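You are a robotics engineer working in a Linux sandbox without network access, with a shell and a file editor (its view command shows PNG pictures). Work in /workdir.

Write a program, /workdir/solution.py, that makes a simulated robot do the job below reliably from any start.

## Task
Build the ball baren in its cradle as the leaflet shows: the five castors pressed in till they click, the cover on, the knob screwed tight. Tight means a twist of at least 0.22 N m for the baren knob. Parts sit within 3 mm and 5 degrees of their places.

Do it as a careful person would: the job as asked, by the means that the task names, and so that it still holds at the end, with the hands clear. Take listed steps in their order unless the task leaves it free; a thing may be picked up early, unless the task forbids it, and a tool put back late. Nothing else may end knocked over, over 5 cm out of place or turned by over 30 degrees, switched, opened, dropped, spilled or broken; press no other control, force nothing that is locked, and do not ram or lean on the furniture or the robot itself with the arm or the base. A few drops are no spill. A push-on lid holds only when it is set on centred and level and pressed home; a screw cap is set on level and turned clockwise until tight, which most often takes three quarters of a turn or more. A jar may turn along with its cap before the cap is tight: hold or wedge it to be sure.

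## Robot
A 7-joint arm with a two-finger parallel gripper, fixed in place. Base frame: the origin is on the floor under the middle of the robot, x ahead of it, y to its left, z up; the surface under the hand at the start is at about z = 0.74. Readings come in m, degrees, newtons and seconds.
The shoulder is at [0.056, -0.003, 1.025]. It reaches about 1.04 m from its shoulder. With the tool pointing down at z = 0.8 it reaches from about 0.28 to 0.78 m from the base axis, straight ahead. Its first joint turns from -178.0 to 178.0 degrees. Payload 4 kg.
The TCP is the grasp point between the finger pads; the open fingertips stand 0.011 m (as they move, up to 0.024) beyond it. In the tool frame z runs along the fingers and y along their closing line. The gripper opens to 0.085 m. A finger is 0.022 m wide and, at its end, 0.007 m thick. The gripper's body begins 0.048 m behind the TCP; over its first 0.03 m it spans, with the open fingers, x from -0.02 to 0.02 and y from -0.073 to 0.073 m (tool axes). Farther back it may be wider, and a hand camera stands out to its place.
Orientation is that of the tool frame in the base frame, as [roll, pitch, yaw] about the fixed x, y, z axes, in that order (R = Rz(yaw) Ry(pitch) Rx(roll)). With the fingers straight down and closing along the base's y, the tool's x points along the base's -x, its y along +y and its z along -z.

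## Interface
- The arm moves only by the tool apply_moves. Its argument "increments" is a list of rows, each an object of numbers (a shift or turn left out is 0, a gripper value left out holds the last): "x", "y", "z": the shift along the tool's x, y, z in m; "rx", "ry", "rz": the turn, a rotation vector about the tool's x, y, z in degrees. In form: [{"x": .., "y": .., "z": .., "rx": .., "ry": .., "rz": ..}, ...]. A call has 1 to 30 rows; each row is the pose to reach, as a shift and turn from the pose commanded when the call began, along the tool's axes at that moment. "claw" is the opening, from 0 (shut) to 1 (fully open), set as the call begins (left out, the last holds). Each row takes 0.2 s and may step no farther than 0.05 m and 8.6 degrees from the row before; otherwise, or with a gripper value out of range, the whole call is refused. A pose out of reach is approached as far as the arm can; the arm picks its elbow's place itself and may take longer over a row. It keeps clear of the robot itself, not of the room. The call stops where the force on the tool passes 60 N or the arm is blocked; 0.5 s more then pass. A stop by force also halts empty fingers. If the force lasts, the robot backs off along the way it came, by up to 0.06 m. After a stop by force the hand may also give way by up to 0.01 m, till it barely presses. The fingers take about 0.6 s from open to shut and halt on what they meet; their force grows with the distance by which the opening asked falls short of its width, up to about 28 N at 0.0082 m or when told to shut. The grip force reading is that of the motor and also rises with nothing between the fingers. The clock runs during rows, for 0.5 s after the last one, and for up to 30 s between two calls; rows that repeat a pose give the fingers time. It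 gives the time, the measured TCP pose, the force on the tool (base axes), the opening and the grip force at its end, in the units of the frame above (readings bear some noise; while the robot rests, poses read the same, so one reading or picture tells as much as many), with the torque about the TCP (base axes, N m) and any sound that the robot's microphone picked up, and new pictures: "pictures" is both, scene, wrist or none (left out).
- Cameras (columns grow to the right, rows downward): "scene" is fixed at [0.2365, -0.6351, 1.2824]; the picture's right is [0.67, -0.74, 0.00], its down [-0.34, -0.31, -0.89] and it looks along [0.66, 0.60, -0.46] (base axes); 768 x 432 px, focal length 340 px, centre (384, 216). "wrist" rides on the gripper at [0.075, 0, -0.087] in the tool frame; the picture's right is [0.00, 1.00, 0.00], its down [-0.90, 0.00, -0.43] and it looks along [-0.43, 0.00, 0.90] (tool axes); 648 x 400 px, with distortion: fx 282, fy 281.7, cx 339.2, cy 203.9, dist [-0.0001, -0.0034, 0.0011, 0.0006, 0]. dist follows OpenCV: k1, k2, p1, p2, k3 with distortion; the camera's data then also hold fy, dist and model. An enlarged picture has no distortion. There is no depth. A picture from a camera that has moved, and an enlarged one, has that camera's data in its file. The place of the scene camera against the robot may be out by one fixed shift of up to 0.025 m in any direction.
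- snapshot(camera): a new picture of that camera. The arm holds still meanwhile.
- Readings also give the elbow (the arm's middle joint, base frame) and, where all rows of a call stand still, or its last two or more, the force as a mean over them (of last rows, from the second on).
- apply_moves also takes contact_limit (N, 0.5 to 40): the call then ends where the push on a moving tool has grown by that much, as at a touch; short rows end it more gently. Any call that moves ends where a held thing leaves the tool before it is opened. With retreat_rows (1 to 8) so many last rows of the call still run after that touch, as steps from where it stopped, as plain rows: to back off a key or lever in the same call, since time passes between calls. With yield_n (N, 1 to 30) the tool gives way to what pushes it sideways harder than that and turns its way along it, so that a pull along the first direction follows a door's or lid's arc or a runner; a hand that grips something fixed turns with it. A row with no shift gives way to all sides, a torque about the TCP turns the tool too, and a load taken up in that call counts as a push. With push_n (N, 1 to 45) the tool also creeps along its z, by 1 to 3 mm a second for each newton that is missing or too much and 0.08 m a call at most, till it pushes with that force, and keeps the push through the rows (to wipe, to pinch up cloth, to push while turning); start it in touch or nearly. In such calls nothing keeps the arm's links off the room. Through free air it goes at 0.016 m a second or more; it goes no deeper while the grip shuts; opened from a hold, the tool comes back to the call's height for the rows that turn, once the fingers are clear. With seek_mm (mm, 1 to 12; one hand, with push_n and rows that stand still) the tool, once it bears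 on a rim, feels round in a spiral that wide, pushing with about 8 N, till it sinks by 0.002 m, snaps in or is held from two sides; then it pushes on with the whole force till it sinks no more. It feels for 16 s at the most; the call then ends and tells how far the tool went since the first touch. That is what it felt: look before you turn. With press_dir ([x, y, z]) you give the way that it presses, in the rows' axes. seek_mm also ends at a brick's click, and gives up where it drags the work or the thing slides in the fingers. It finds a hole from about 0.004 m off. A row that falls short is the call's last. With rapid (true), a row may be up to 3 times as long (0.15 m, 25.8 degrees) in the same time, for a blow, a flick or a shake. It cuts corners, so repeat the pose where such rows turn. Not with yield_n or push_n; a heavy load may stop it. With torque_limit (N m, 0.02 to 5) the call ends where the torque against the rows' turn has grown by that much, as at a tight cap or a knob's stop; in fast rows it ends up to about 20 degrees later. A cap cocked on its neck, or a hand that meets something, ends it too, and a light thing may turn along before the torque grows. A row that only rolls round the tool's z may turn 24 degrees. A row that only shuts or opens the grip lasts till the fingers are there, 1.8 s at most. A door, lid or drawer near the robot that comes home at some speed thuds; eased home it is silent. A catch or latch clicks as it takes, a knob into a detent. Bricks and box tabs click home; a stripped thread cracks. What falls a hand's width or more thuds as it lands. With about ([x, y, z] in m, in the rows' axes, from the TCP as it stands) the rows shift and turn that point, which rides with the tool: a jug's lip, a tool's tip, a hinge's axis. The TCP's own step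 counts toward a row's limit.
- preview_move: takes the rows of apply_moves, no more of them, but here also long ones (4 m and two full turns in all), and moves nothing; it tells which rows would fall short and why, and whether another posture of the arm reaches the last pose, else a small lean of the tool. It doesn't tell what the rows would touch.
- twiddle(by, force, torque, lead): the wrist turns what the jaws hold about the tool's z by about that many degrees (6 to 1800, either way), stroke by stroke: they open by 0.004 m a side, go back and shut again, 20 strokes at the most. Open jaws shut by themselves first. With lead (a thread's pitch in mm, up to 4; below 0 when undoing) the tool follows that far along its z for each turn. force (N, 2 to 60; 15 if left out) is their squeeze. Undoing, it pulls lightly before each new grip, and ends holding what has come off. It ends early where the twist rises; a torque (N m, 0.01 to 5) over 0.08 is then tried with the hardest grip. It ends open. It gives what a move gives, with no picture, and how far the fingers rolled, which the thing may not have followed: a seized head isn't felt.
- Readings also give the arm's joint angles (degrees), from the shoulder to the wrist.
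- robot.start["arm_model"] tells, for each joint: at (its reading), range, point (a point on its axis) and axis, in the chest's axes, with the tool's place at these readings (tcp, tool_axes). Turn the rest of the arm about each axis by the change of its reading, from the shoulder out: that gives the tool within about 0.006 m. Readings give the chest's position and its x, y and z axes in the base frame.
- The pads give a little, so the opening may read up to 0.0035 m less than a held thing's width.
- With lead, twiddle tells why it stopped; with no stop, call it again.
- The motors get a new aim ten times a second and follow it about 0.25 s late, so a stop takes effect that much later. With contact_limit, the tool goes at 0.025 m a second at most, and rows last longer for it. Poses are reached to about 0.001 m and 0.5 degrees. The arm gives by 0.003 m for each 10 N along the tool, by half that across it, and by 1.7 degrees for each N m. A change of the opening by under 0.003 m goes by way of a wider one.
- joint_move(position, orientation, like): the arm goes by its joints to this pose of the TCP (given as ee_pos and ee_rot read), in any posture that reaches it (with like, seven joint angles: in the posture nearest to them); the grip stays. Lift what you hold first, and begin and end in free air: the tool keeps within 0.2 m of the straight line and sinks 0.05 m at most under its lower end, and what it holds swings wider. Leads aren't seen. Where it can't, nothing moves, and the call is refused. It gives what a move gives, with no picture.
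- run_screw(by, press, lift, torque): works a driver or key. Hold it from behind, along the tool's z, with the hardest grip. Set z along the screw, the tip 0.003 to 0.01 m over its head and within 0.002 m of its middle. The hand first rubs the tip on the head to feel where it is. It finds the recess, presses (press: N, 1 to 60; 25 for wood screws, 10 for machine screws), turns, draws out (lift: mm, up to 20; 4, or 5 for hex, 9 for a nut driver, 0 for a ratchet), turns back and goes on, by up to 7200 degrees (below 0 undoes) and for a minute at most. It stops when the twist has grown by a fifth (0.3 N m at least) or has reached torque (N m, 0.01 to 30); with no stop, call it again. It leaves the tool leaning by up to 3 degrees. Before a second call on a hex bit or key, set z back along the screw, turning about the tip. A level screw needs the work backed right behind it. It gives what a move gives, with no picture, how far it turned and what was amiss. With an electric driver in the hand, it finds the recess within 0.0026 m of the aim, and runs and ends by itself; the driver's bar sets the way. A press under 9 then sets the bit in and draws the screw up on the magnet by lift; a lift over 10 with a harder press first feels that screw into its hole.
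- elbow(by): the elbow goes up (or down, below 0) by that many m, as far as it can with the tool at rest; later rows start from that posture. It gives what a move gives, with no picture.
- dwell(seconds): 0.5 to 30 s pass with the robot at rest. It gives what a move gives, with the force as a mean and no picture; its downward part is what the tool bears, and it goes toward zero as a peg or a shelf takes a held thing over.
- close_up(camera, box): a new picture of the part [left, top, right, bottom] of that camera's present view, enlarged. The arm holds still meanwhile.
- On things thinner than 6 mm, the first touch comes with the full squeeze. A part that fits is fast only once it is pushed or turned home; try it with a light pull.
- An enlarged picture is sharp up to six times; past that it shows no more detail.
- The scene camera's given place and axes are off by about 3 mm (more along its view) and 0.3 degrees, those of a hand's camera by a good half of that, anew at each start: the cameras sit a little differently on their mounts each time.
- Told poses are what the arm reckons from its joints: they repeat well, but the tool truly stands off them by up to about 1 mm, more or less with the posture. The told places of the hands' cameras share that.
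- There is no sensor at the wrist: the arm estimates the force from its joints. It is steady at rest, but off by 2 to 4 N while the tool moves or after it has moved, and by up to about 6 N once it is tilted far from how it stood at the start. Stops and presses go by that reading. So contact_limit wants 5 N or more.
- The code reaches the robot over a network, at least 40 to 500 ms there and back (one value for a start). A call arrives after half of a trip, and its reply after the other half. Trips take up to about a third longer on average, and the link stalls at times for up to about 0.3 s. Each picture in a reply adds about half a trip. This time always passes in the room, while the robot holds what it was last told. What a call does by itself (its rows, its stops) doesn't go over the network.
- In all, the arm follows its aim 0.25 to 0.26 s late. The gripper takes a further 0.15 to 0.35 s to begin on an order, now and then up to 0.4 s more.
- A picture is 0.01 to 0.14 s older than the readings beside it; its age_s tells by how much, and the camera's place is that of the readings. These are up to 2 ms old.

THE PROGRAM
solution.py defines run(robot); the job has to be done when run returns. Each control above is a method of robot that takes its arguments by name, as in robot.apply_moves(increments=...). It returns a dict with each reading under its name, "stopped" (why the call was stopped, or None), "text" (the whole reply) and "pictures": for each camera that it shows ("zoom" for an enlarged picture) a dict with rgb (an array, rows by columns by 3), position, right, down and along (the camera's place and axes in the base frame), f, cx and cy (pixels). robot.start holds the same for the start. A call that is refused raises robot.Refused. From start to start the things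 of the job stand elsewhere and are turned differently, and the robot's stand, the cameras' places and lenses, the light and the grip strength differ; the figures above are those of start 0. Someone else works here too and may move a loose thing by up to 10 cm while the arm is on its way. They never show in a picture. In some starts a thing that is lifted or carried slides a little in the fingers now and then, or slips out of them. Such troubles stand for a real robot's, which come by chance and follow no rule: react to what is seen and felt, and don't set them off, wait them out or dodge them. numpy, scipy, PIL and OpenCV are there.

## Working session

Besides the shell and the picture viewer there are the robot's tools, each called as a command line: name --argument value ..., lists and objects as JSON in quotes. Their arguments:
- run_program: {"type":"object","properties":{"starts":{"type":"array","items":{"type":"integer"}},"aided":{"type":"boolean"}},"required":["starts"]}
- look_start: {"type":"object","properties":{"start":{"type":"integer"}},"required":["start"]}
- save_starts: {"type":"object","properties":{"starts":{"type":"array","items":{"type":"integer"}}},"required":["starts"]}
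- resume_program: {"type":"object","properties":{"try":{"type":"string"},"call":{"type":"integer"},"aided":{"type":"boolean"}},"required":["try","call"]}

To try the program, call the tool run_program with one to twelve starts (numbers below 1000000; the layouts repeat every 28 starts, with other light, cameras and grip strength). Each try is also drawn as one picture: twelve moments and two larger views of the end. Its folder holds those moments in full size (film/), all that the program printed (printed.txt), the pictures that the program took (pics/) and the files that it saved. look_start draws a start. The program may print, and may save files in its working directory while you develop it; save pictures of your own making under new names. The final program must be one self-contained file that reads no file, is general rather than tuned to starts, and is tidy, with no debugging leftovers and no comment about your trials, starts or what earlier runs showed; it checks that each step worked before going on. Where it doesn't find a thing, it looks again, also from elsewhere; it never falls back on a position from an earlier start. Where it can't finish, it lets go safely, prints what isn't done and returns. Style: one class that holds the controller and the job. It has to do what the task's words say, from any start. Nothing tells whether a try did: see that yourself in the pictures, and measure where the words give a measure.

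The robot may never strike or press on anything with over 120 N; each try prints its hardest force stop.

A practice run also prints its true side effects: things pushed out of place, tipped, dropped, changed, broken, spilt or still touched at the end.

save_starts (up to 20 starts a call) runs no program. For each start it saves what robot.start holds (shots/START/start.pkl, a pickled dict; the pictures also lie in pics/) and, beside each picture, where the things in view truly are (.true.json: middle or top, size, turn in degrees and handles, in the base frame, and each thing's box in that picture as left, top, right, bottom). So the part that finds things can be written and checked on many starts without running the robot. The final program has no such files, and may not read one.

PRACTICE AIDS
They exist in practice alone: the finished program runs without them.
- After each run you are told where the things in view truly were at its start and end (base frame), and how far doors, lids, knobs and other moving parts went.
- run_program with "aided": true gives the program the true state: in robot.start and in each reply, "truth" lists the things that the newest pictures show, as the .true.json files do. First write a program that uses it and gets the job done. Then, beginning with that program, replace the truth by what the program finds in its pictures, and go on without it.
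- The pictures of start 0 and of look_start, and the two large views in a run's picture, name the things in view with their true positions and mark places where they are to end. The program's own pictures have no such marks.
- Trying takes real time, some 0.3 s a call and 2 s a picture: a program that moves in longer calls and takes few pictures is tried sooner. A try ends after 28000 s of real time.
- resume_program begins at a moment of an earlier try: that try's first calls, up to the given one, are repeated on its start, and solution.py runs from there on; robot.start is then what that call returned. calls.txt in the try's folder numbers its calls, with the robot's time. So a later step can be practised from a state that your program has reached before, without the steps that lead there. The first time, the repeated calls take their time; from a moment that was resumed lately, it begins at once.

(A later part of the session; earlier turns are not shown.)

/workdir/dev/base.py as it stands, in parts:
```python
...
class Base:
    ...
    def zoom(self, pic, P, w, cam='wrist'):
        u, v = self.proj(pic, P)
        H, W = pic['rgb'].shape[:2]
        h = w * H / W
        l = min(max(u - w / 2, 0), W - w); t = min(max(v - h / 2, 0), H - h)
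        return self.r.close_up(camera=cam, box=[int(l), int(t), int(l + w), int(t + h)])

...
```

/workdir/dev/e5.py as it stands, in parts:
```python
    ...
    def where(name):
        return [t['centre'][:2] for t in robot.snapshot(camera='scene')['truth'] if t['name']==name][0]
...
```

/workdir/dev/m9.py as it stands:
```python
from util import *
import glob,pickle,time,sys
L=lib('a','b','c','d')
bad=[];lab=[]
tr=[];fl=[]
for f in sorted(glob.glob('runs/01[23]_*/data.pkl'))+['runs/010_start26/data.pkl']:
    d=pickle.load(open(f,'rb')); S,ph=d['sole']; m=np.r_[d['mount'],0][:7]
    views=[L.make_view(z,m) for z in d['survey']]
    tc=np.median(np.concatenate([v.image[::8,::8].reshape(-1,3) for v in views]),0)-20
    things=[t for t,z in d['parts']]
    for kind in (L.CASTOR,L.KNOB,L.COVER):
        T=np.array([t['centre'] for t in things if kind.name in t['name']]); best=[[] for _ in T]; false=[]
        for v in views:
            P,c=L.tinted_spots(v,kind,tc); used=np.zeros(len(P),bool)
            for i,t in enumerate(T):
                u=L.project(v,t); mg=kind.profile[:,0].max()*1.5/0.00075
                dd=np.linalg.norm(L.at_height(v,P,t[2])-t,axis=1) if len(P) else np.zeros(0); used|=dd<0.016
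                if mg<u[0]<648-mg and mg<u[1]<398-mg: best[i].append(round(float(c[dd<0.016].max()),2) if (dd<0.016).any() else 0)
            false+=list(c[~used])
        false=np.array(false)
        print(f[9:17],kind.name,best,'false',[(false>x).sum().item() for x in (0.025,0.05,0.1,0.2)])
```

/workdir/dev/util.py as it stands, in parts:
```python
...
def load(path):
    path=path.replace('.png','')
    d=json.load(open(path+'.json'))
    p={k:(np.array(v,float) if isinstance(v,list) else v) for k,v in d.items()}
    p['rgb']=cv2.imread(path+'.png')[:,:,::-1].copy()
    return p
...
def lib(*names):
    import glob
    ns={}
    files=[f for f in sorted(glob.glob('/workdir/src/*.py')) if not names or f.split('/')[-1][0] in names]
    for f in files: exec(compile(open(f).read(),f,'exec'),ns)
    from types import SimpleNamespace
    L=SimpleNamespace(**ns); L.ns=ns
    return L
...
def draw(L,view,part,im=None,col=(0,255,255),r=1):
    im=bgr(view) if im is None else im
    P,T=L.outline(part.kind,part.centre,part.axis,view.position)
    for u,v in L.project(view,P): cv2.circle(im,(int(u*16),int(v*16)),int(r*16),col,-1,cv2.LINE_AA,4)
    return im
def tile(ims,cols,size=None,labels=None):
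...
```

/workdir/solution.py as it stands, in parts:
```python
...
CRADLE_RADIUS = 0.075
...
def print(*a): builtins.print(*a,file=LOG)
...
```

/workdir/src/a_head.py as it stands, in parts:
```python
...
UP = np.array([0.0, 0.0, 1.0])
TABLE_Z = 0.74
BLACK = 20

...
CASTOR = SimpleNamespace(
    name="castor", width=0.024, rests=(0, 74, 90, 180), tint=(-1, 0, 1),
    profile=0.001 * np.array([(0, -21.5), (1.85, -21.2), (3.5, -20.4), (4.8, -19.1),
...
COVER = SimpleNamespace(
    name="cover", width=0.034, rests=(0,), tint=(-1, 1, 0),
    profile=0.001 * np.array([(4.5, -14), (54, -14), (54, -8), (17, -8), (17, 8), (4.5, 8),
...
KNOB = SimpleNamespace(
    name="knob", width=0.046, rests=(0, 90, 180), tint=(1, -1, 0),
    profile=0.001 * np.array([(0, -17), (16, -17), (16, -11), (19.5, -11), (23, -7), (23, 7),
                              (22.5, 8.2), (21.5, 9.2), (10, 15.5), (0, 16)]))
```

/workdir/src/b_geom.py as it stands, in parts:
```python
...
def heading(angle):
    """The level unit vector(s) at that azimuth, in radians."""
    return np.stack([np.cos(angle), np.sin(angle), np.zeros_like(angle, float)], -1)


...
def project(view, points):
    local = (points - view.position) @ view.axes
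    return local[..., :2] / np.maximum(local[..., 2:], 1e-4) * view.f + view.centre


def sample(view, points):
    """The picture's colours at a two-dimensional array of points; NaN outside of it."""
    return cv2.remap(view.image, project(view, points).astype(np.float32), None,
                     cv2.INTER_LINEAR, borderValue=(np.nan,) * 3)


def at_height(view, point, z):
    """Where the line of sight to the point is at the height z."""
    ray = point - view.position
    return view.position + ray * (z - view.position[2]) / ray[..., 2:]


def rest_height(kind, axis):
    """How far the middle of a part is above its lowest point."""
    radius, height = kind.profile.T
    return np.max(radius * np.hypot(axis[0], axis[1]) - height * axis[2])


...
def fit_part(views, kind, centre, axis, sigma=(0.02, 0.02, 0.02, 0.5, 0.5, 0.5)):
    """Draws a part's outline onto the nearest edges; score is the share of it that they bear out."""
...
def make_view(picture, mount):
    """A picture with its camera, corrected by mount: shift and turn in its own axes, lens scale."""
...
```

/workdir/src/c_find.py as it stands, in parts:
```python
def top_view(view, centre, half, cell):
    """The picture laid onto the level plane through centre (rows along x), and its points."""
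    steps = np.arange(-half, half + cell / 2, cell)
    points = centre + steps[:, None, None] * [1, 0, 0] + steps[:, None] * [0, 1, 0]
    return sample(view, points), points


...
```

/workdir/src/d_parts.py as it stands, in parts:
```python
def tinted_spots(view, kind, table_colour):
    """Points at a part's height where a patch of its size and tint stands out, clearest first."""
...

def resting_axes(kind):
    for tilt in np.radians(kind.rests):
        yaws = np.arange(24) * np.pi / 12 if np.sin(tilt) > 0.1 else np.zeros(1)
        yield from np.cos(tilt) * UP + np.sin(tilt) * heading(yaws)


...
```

View /workdir/v/a.png

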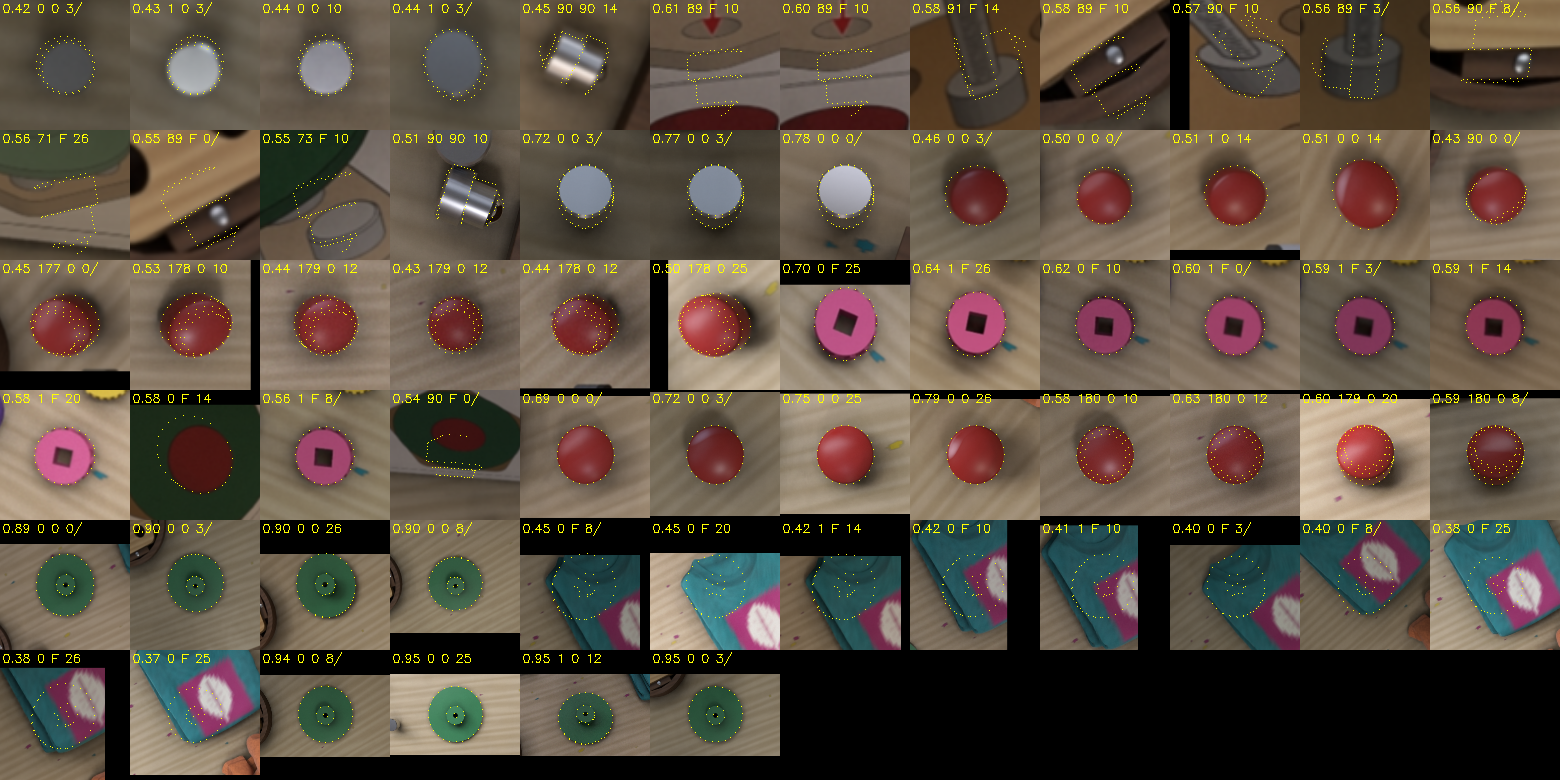

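```bash
cd /workdir && cat > dev/m12.py <<'E'
from util import *
import glob,pickle,time,sys
from scipy.optimize import minimize
L=lib('a','b','c','d'); K=L.KNOB
cases=[]
for f in sorted(glob.glob('runs/01[23]_*/data.pkl'))[::2]+['runs/013_start8/data.pkl']:
    d=pickle.load(open(f,'rb')); m=d['mount']
    for t,z in d['parts']:
        if 'knob' in t['name']: cases.append((L.make_view(z,m),np.r_[t['centre'][:2],0.757],(0.02,0.02,0.0001,0.003,0.003,0.5),1))
v=L.make_view(load(sorted(glob.glob('runs/012_start0/pics/*zoom.png'))[-3]),np.zeros(7)); cases.append((v,np.array([0.41636,-0.3964,1.172]),(0.02,0.02,0.02,0.003,0.003,0.5),4))
def prof(x): return 0.001*np.array([(4,-17),(x[0],-17),(x[0],x[1]),(x[2],x[1]),(23,x[3]),(23,x[4]),(23-0.35*(23-x[5]),x[4]+0.6*(x[6]-x[4])),(x[5],x[6]),(x[7],x[8]),(0,16)])
def cost(x):
    K.profile=prof(x); return -sum(w*L.fit_part([v],K,c,L.UP,s).score for v,c,s,w in cases)
x=np.array([16,-11,19.5,-7,8,21.5,10.2,11,15.7]); b=cost(x); print(b)
for st in (1,0.5,0.5,0.25):
    for i in range(9):
        for sg in (1,-1):
            while True:
                y=x.copy(); y[i]+=sg*st
                if y[8]>15.95: break
                c=cost(y)
                if c<b-1e-3: b,x=c,y
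                else: break
    print(b,x)
cost(x); R=[L.fit_part([v],K,c,L.UP,s) for v,c,s,w in cases]; print([round(r.score,2) for r in R])
cv2.imwrite('v/a.png',tile([draw(L,c[0],r)[:,130:560] for c,r in list(zip(cases,R))[-3:]],3))
E
python3 dev/m12.py
cat > dev/m13.py <<'E'
from util import *
import glob,pickle,time,sys
L=lib('a','b','c','d')
im=np.full((600,600,3),255,np.uint8)
st={}
for f in sorted(glob.glob('runs/01[23]_*/data.pkl'))+['runs/010_start26/data.pkl']:
    d=pickle.load(open(f,'rb')); m=np.r_[d['mount'],0][:7]
    views=[L.make_view(z,m) for z in d['survey']]
    tc=np.median(np.concatenate([v.image[::8,::8].reshape(-1,3) for v in views]),0)-20
    print(f[9:16],tc, np.median(views[0].image.reshape(-1,3),0)-20)
    for kind in (L.CASTOR,L.KNOB,L.COVER):
        T=np.array([t['centre'] for t,z in d['parts'] if kind.name in t['name']])
        for v in views:
            P,c=L.tinted_spots(v,kind,tc); b=cv2.GaussianBlur(v.image,(0,0),kind.profile[:,0].max()/0.00075*0.35)-20
            for p,cc in zip(P,c):
                if cc>0.1 and np.linalg.norm(T-p,axis=1).min()<0.02:
                    u=L.project(v,p).astype(int); x=np.log(b[u[1],u[0]]/tc)
                    st.setdefault(kind.name,[]).append([x[0]-x[1],x[2]-x[1],x[1]])
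for k,x in st.items(): print(k,np.round(np.percentile(x,[0,5,50,95,100],axis=0).T,2))
E
python3 dev/m13.py
```

```text
-6.317128503124447
-7.609724102078413 [ 16.  -10.   19.5  -7.    7.   22.5   9.2  12.   15.7]
-8.17937143553944 [ 16.  -10.   20.   -7.    0.   22.5   9.2  12.5  15.7]
-8.182178591508318 [ 16.5 -10.   20.   -7.    0.   22.5   9.2  12.5  15.7]
-8.232871065865677 [ 16.25 -10.    19.75  -7.    -0.25  22.5    9.2   12.5   15.7 ]
[np.float64(0.98), np.float64(0.99), np.float64(0.99), np.float64(0.97), np.float64(0.73), np.float64(0.89)]
start0/ [118.99075 103.55291  87.67966] [120.796844 105.44414   86.772705]
start3/ [97.49112  87.545815 72.597305] [103.36093   93.613815  75.59053 ]
start10 [114.05888  99.64018  85.18858] [108.84503  96.17171  79.36131]
start12 [115.72104  100.232086  86.13813 ] [135.91101 118.65509 100.11711]
start14 [112.67908   94.269455  74.52289 ] [113.860504  96.38144   74.15263 ]
start20 [194.57602 171.62793 145.72937] [215.70044 191.4942  159.89346]
start25 [155.2052  140.17232 119.99753] [174.89423 158.53355 132.90323]
start8/ [114.2599   101.987144  83.23276 ] [114.292175 102.037506  81.77525 ]
start26 [121.27585 103.26665  82.32295] [146.53687  126.96936   99.161705]
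castor [[-0.18 -0.15 -0.11 -0.08 -0.07]
 [ 0.11  0.15  0.19  0.25  0.32]
 [-0.68 -0.53 -0.11  0.46  0.88]]
knob [[ 0.57  0.69  0.79  0.85  0.9 ]
 [ 0.05  0.12  0.18  0.2   0.21]
 [-1.03 -0.96 -0.73 -0.63 -0.56]]
cover [[-0.8  -0.77 -0.7  -0.57 -0.53]
 [-0.2  -0.19 -0.15 -0.08 -0.07]
 [-0.43 -0.35 -0.24 -0.09 -0.06]]
```

View /workdir/v/a.png

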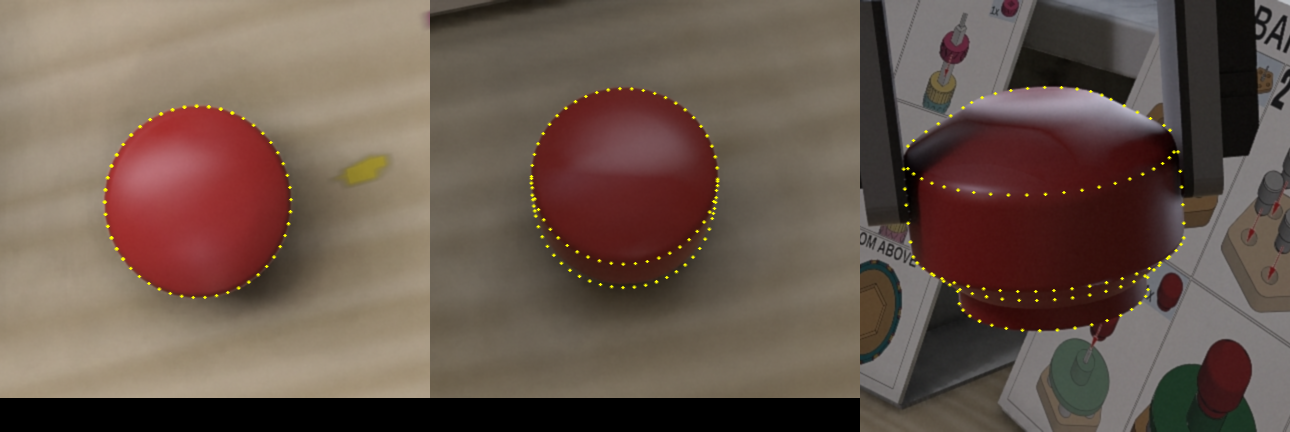

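```bash
cd /workdir && python3 - <<'E'
s=open('src/a_head.py').read()
s=s.replace('tint=(-1, 0, 1),','hue=(-0.12, 0.21), spread=0.2,').replace('tint=(-1, 1, 0),','hue=(-0.68, -0.12), spread=0.4,').replace('tint=(1, -1, 0),','hue=(0.77, 0.17), spread=0.4,')
i=s.index("    profile=0.001 * np.array([(0, -17), (16")
s=s[:i]+'''    profile=0.001 * np.array([(4, -17), (16, -17), (16, -10), (20, -10), (23, -7), (23, 8),
                              (22.6, 9), (21.6, 9.9), (12.5, 15.6), (0, 16)]))
'''
open('src/a_head.py','w').write(s)
s=open('src/d_parts.py').read()
i=s.index('def resting_axes')
s='''

def hues(colours, table_colour):
    """Red and blue against green, and the brightness, as log ratios to those of the table."""
    ratios = np.log((colours - 0.9 * BLACK) / (table_colour - 0.9 * BLACK))
    return ratios[..., ::2] - ratios[..., 1:2], ratios[..., 1]


def tinted_spots(view, kind, table_colour):
    """Points at a part's height where a patch of its size and hue stands out."""
    rows, columns = view.image.shape[:2]

    def under(pixels):
        rays = np.column_stack([(pixels - view.centre) / view.f, np.ones(len(pixels))])
        return at_height(view, view.position + rays @ view.axes.T, TABLE_Z + rest_height(kind, UP))

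    depth = (under(np.array([[columns / 2, rows / 2]]))[0] - view.position) @ view.axes[:, 2]
    shrink = 6 * depth / (kind.profile[:, 0].max() * view.f)
    small = cv2.resize(view.image, None, fx=shrink, fy=shrink, interpolation=cv2.INTER_AREA)
    hue, brightness = hues(small, table_colour)
    likeness = np.clip(2 - 2 * np.linalg.norm(hue - kind.hue, axis=2) / kind.spread, 0, 1)
    likeness = cv2.GaussianBlur(likeness * (brightness > -1.3), (0, 0), 2.5)
    ring = [ndimage.shift(likeness, 12 * d[:2], order=0, mode="mirror")
            for d in heading(np.arange(12) * np.pi / 6)]
    contrast = likeness - np.sort(ring, 0)[-4]
    v, u = np.nonzero((contrast == ndimage.maximum_filter(contrast, 9)) & (contrast > 0.1))
    return under((np.column_stack([u, v]) + 0.5) / shrink - 0.5), contrast[v, u]


'''+s[i:]
open('src/d_parts.py','w').write(s)
s=open('dev/m9.py').read()
s=s.replace("tc=np.median(np.concatenate([v.image[::8,::8].reshape(-1,3) for v in views]),0)-20","tc=np.nanmedian(L.sample(views[0],np.r_[S[:2],0.74]+np.array([0.1,0.115,0.13])[:,None,None]*L.heading(np.arange(0,6.28,0.05))),(0,1))")
s=s.replace("(0.025,0.05,0.1,0.2)","(0.1,0.2,0.3,0.4,0.5)").replace("0.016","max(0.016,kind.profile[:,0].max()*0.7)")
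open('dev/m9.py','w').write(s)
E
python3 dev/m9.py
cat > dev/m14.py <<'E'
from util import *
import glob,pickle,warnings
warnings.simplefilter('ignore')
L=lib('a','b','c','d')
ims=[]
for f in sorted(glob.glob('runs/01[23]_*/data.pkl'))+['runs/010_start26/data.pkl']:
    d=pickle.load(open(f,'rb')); S,ph=d['sole']; m=np.r_[d['mount'],0][:7]
    views=[L.make_view(z,m) for z in d['survey']]
    c=np.r_[S[:2],0.74]
    tc=np.nanmedian(L.sample(views[0],c+np.array([0.1,0.115,0.13])[:,None,None]*L.heading(np.arange(0,6.28,0.05))),(0,1))
    T=np.array([cv2.blur(L.top_view(v,c+[0,0,h],0.5,0.002)[0],(3,3)) for v in views for h in (0,0.016)])
    H,B=L.hues(T,tc)
    D=np.nanmin(np.linalg.norm(H,axis=-1),0)
    ims.append(cv2.applyColorMap(np.clip(np.nan_to_num(D,nan=1)/0.2*255,0,255).astype(np.uint8),cv2.COLORMAP_TURBO)[::-1,::-1])
cv2.imwrite('v/a.png',tile(ims,3))
E
python3 dev/m14.py
```

```text
start0/d castor [[0.94, 0.92], [0.94, 0.94, 0.93], [0.95, 0.94, 0.9, 0.92, 0.88], [0.81, 0.91, 0.91, 0.7], [0.93, 0.93]] false [162, 111, 75, 62, 40]
start0/d knob [[0.87, 0.85, 0.9]] false [2, 1, 0, 0, 0]
start0/d cover [[0.93]] false [7, 6, 6, 2, 1]
start3/d castor [[0.9, 0.92, 0.93], [0.89, 0.83], [0.95, 0.95, 0.93, 0.92], [0.77, 0.75], [0.95, 0.95, 0.92, 0.92]] false [202, 135, 93, 62, 35]
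start3/d knob [[0.81, 0.82]] false [3, 1, 0, 0, 0]
start3/d cover [[0.93]] false [5, 5, 5, 3, 1]
start10/ castor [[0.92, 0.93], [0.84, 0.84], [0.88, 0.93, 0.81], [0.93, 0.93], [0.7, 0.72, 0.73]] false [194, 122, 80, 52, 31]
start10/ knob [[0.85, 0.83, 0.85]] false [7, 3, 3, 3, 3]
start10/ cover [[0.93]] false [14, 11, 7, 5, 3]
start12/ castor [[0.91, 0.92, 0.95, 0.94], [0.91, 0.89, 0.95, 0.93], [0.93, 0.93, 0.92], [0.92, 0.89, 0.83, 0.85], [0.92, 0.89, 0.89, 0.94, 0.95]] false [139, 85, 54, 33, 23]
start12/ knob [[0.89, 0.8, 0.78]] false [0, 0, 0, 0, 0]
start12/ cover [[0.9]] false [5, 5, 5, 4, 4]
start14/ castor [[0.93, 0.95], [0.86, 0.87], [0.93, 0.93], [0.88, 0.91], [0.94, 0.93]] false [192, 121, 70, 41, 25]
start14/ knob [[0.85, 0.83, 0.89, 0.91]] false [3, 1, 1, 1, 1]
start14/ cover [[0.93]] false [4, 4, 4, 2, 0]
start20/ castor [[0.82, 0.82], [0.88, 0.94, 0.92], [0.92, 0.91], [0.92, 0.92, 0.92], [0.92, 0.89, 0.85]] false [162, 75, 50, 38, 26]
start20/ knob [[0.82, 0.67]] false [1, 1, 1, 1, 0]
start20/ cover [[0.93, 0.91]] false [6, 5, 5, 5, 3]
start25/ castor [[0.84, 0.86, 0.81, 0.82], [0.87, 0.9, 0.85, 0.95, 0.93], [0.9, 0.89, 0.86], [0.9, 0.93, 0.86], [0.93, 0.93]] false [121, 65, 44, 27, 19]
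start25/ knob [[0.83, 0.81]] false [0, 0, 0, 0, 0]
start25/ cover [[0.93, 0.9]] false [5, 4, 4, 4, 1]
start8/d castor [[0.89, 0.94], [0.88, 0.93, 0.89], [0.85, 0.95, 0.9, 0.91, 0.91], [0.92, 0.92, 0.91], [0.92, 0.93]] false [143, 98, 65, 43, 35]
start8/d knob [[0.8, 0.74, 0.8]] false [2, 0, 0, 0, 0]
start8/d cover [[0.89]] false [6, 6, 6, 3, 2]
start26/ castor [[0.92, 0.93], [0.91, 0.91], [0.95, 0.87, 0.91, 0.89], [0.95, 0.94], [0.9, 0.88, 0.95, 0.94]] false [125, 78, 57, 47, 40]
start26/ knob [[0.85, 0.85]] false [0, 0, 0, 0, 0]
start26/ cover [[]] false [4, 4, 4, 4, 3]
```

View /workdir/v/a.png

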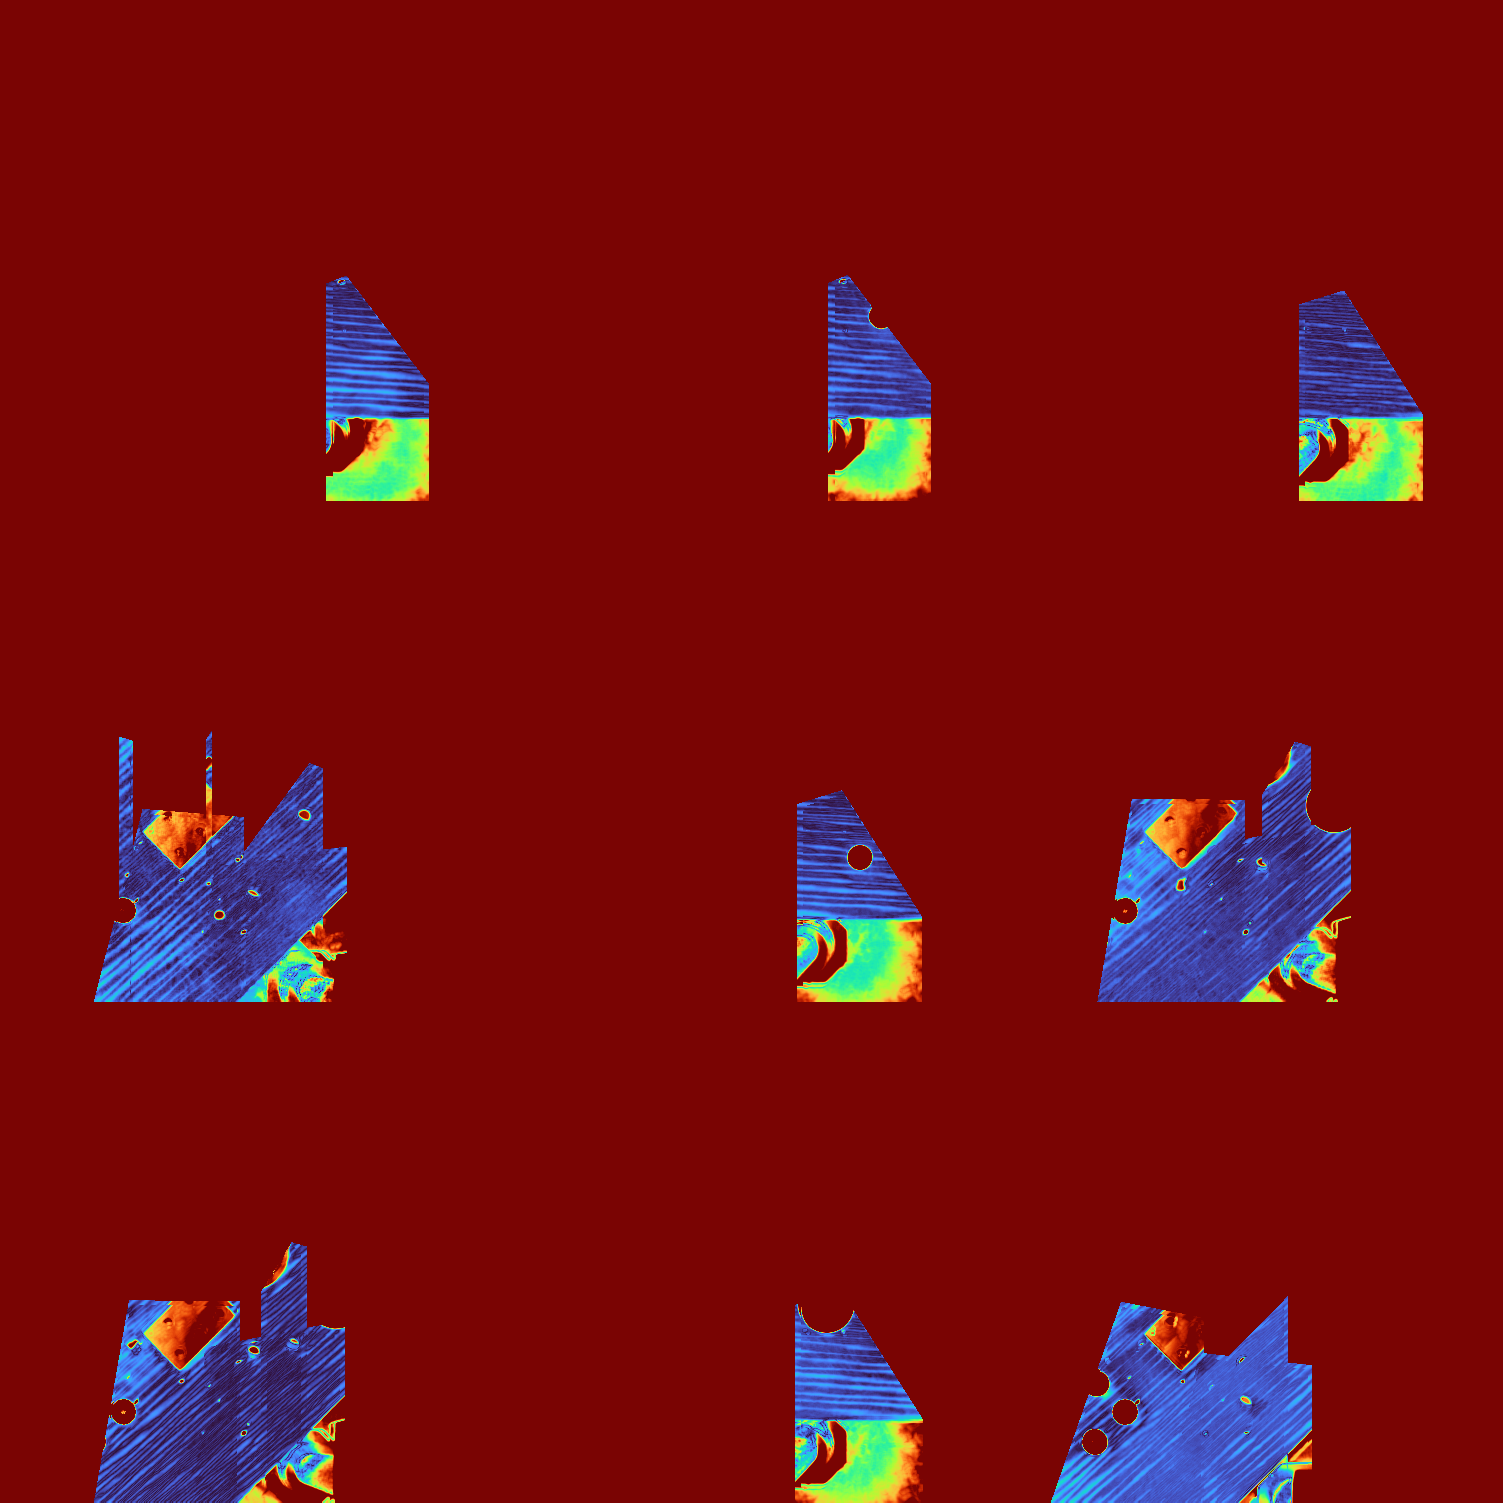

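```bash
cd /workdir && sed -i 's/cv2.blur(\(L.top_view(v,c+\[0,0,h\],0.5,0.002)\[0\]\),(3,3))/cv2.GaussianBlur(\1,(3,3),0)/' dev/m14.py && sed -i "s/tile(ims,3)/tile(ims,3,(420,420))/" dev/m14.py && python3 dev/m14.py
```

```text
(no output)
```

View /workdir/v/a.png

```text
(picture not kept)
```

```bash
cd /workdir && cat > src/e_map.py <<'E'


def disc(radius):
    return cv2.getStructuringElement(cv2.MORPH_ELLIPSE, (2 * round(radius / MAP_CELL) + 1,) * 2)


def map_table(views, centre, table_colour):
    """A plan of the table round centre: the cells that something stands on, and the wooden ones."""
    centre = np.append(centre[:2], TABLE_Z)
    points = top_view(views[0], centre, MAP_HALF, MAP_CELL)[1]
    layers = np.array([
        hues(cv2.GaussianBlur(top_view(view, centre + z * UP, MAP_HALF, MAP_CELL)[0], (3, 3), 0),
             table_colour)[0] for view in views for z in (0, 0.014)])
    count = np.sum(np.isfinite(layers), 0)
    hue, seen = np.nansum(layers, 0) / np.maximum(count, 1), count[..., 0] > 0

    # The table's hue drifts with the light, so it is followed outward from the cradle.
    bare = seen & (np.linalg.norm(points - centre, axis=2) < 0.15)
    bare &= np.linalg.norm(hue, axis=2) < 0.05
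    for _ in range(16):
        share = cv2.GaussianBlur(bare.astype(float), (0, 0), 0.025 / MAP_CELL)[..., None]
        local = cv2.GaussianBlur(hue * bare[..., None], (0, 0), 0.025 / MAP_CELL) / (share + 1e-9)
        bare = seen & (share[..., 0] > 0.05) & (np.linalg.norm(hue - local, axis=2) < 0.04)
    bare = np.any(np.linalg.norm(layers - local.astype(np.float32), axis=3) < 0.055, 0)

    nearest_seen = tuple(ndimage.distance_transform_edt(~seen, return_indices=True)[1])
    taken = ndimage.binary_opening(~bare & seen, disc(0.008))[nearest_seen]
    labels = ndimage.label(ndimage.binary_opening(~taken, disc(0.004)))[0]
    taken = labels != 1 + np.argmax(np.bincount(labels[seen])[1:])
    wooden = (hue[..., 0] - local[..., 0] > 0.05) & (np.linalg.norm(hue, axis=2) < 0.4)
    return SimpleNamespace(points=points, taken=taken, wooden=wooden[nearest_seen])


def map_value(table, values, points):
    cells = (points[..., :2] - table.points[0, 0, :2]) / MAP_CELL
    flat = ndimage.map_coordinates(values, cells.reshape(-1, 2).T, float, 1, "nearest")
    return flat.reshape(points.shape[:-1])


def clear_from_map(table, centre, radius):
    """Takes a known thing off the plan, and renews the distances to the low and the tall rest."""
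    table.taken &= np.linalg.norm((table.points - centre)[..., :2], axis=2) > radius
    labels, count = ndimage.label(ndimage.binary_opening(table.taken, disc(0.006)))
    low = ndimage.mean(table.wooden, labels, np.arange(count + 1))[labels] > 0.5
    table.to_low, table.to_tall = (
        MAP_CELL * np.where(mask, 0.5 - ndimage.distance_transform_edt(mask),
                            ndimage.distance_transform_edt(~mask) - 0.5)
        for mask in ((labels > 0) & low, (labels > 0) & ~low))
E
sed -i 's/^BLACK = 20/BLACK = 20\nMAP_HALF, MAP_CELL = 0.55, 0.002/' src/a_head.py
cat > dev/m15.py <<'E'
from util import *
import glob,pickle,warnings,time
L=lib('a','b','c','d','e')
ims=[]
for f in sorted(glob.glob('runs/01[23]_*/data.pkl'))+['runs/010_start26/data.pkl']:
    d=pickle.load(open(f,'rb')); S,ph=d['sole']; m=np.r_[d['mount'],0][:7]
    views=[L.make_view(z,m) for z in d['survey']]
    c=np.r_[S[:2],0.74]
    tc=np.nanmedian(L.sample(views[0],c+np.array([0.1,0.115,0.13])[:,None,None]*L.heading(np.arange(0,6.28,0.05))),(0,1))
    t0=time.time(); T=L.map_table(views,S,tc); t1=time.time()
    L.clear_from_map(T,S,0.077); t2=time.time()
    for t,z in d['parts']:
        if 'castor' not in t['name']: L.clear_from_map(T,np.array(t['centre']),t['size'][0]/2+0.002)
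    im=np.zeros(T.taken.shape+(3,),np.uint8); im[T.to_low<0]=(40,120,200); im[T.to_tall<0]=np.clip(60+T.to_tall[T.to_tall<0]*-2000,0,255)[:,None]
    for kind,col in ((L.CASTOR,(255,255,0)),(L.KNOB,(0,0,255)),(L.COVER,(0,255,0))):
        for v in views:
            for p,cc in zip(*L.tinted_spots(v,kind,tc)):
                if cc>0.35:
                    u=((p-T.points[0,0])[:2]/0.002).astype(int); cv2.circle(im,(int(u[1]),int(u[0])),3 if cc>0.6 else 1,col,-1)
    ims.append(im[::-1,::-1])
print(t1-t0,t2-t1)
cv2.imwrite('v/a.png',tile(ims,3,(420,420)))
E
python3 dev/m15.py
```

```text
2.91375994682312 0.10945892333984375
```

View /workdir/v/a.png

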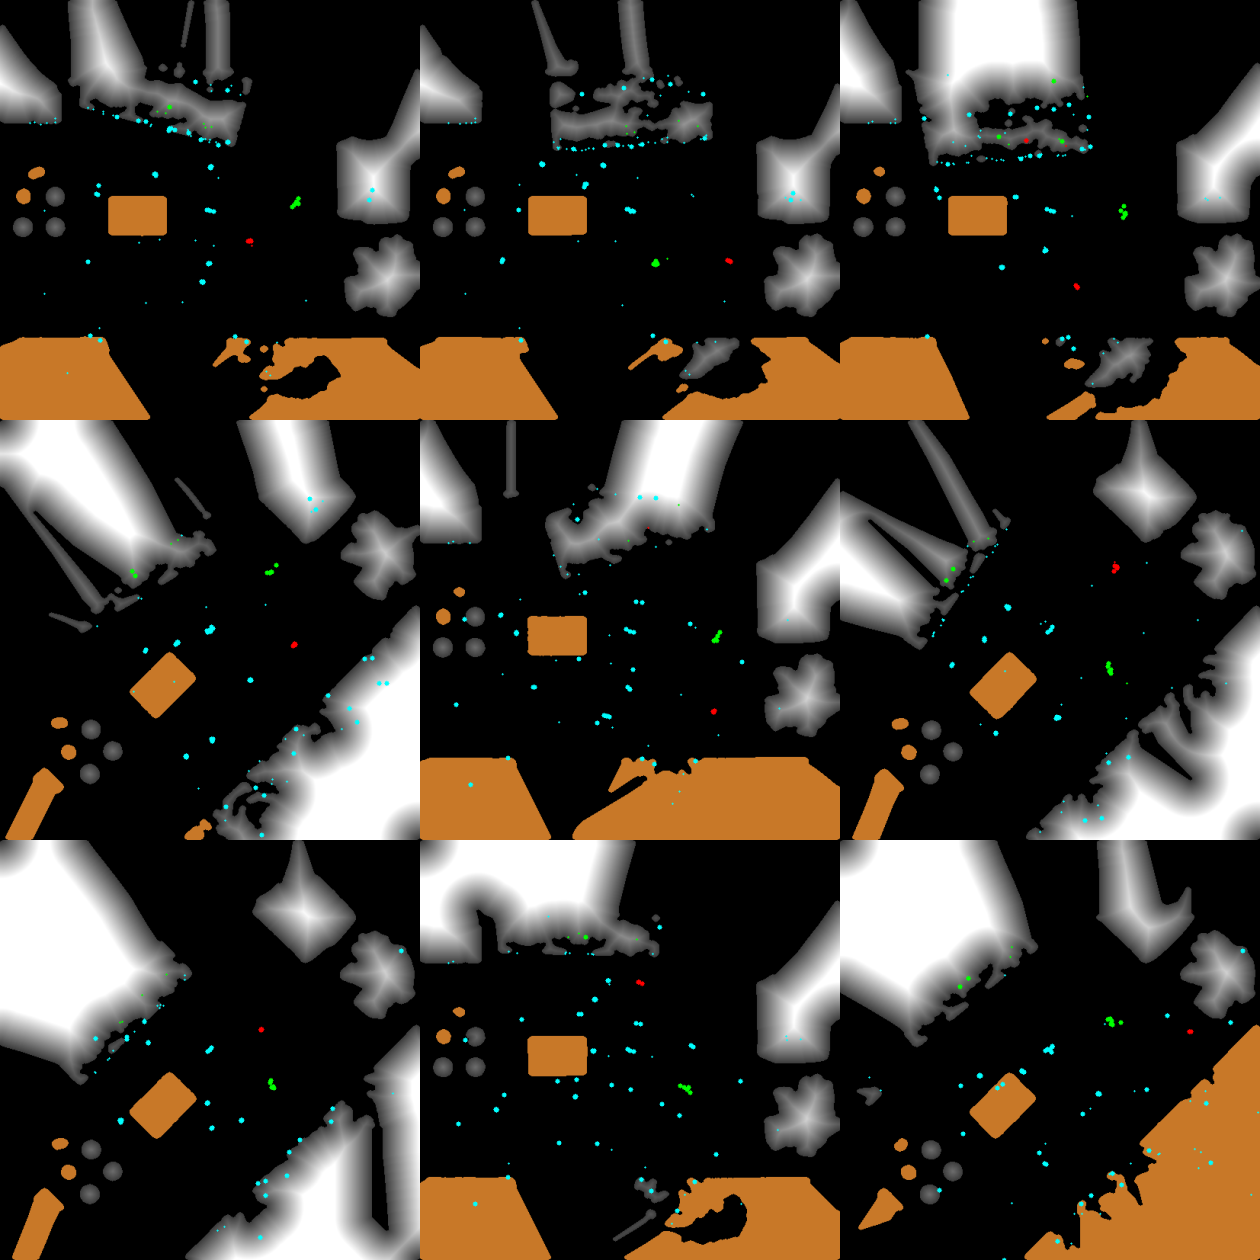

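```bash
cd /workdir && python3 - <<'E'
s=open('src/e_map.py').read()
a=s.index("    # The table's hue drifts"); b=s.index("    wooden = ")
s=s[:a]+'''    def joined(like_table, seed):
        solid = cv2.morphologyEx(like_table.astype(np.uint8), cv2.MORPH_OPEN, disc(0.006))
        labels = ndimage.label(solid)[0]
        return np.isin(labels, labels[seed & (labels > 0)])

    # The table's hue drifts with the light, so it is followed outward from the cradle.
    around = np.abs(np.linalg.norm(points - centre, axis=2) - CRADLE_RADIUS - 0.025) < 0.015
    bare = joined(around & seen & (np.linalg.norm(hue, axis=2) < 0.05), around)
    for _ in range(16):
        share = cv2.GaussianBlur(bare.astype(float), (0, 0), 0.025 / MAP_CELL)[..., None]
        local = cv2.GaussianBlur(hue * bare[..., None], (0, 0), 0.025 / MAP_CELL) / (share + 1e-4)
        alike = np.linalg.norm(hue - local, axis=2) < 0.045
        bare = joined(seen & alike & (share[..., 0] > 0.05), bare)
    bare = np.any([joined(np.linalg.norm(layer - local, axis=2) < 0.06, bare)
                   for layer in layers], 0)

    inner = ndimage.binary_erosion(seen, disc(0.01))
    nearest_seen = tuple(ndimage.distance_transform_edt(~inner, return_indices=True)[1])
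    taken = ~bare[nearest_seen]
'''+s[b:]
open('src/e_map.py','w').write(s)
E
python3 dev/m15.py
```

```text
2.2977168560028076 0.09441089630126953
```

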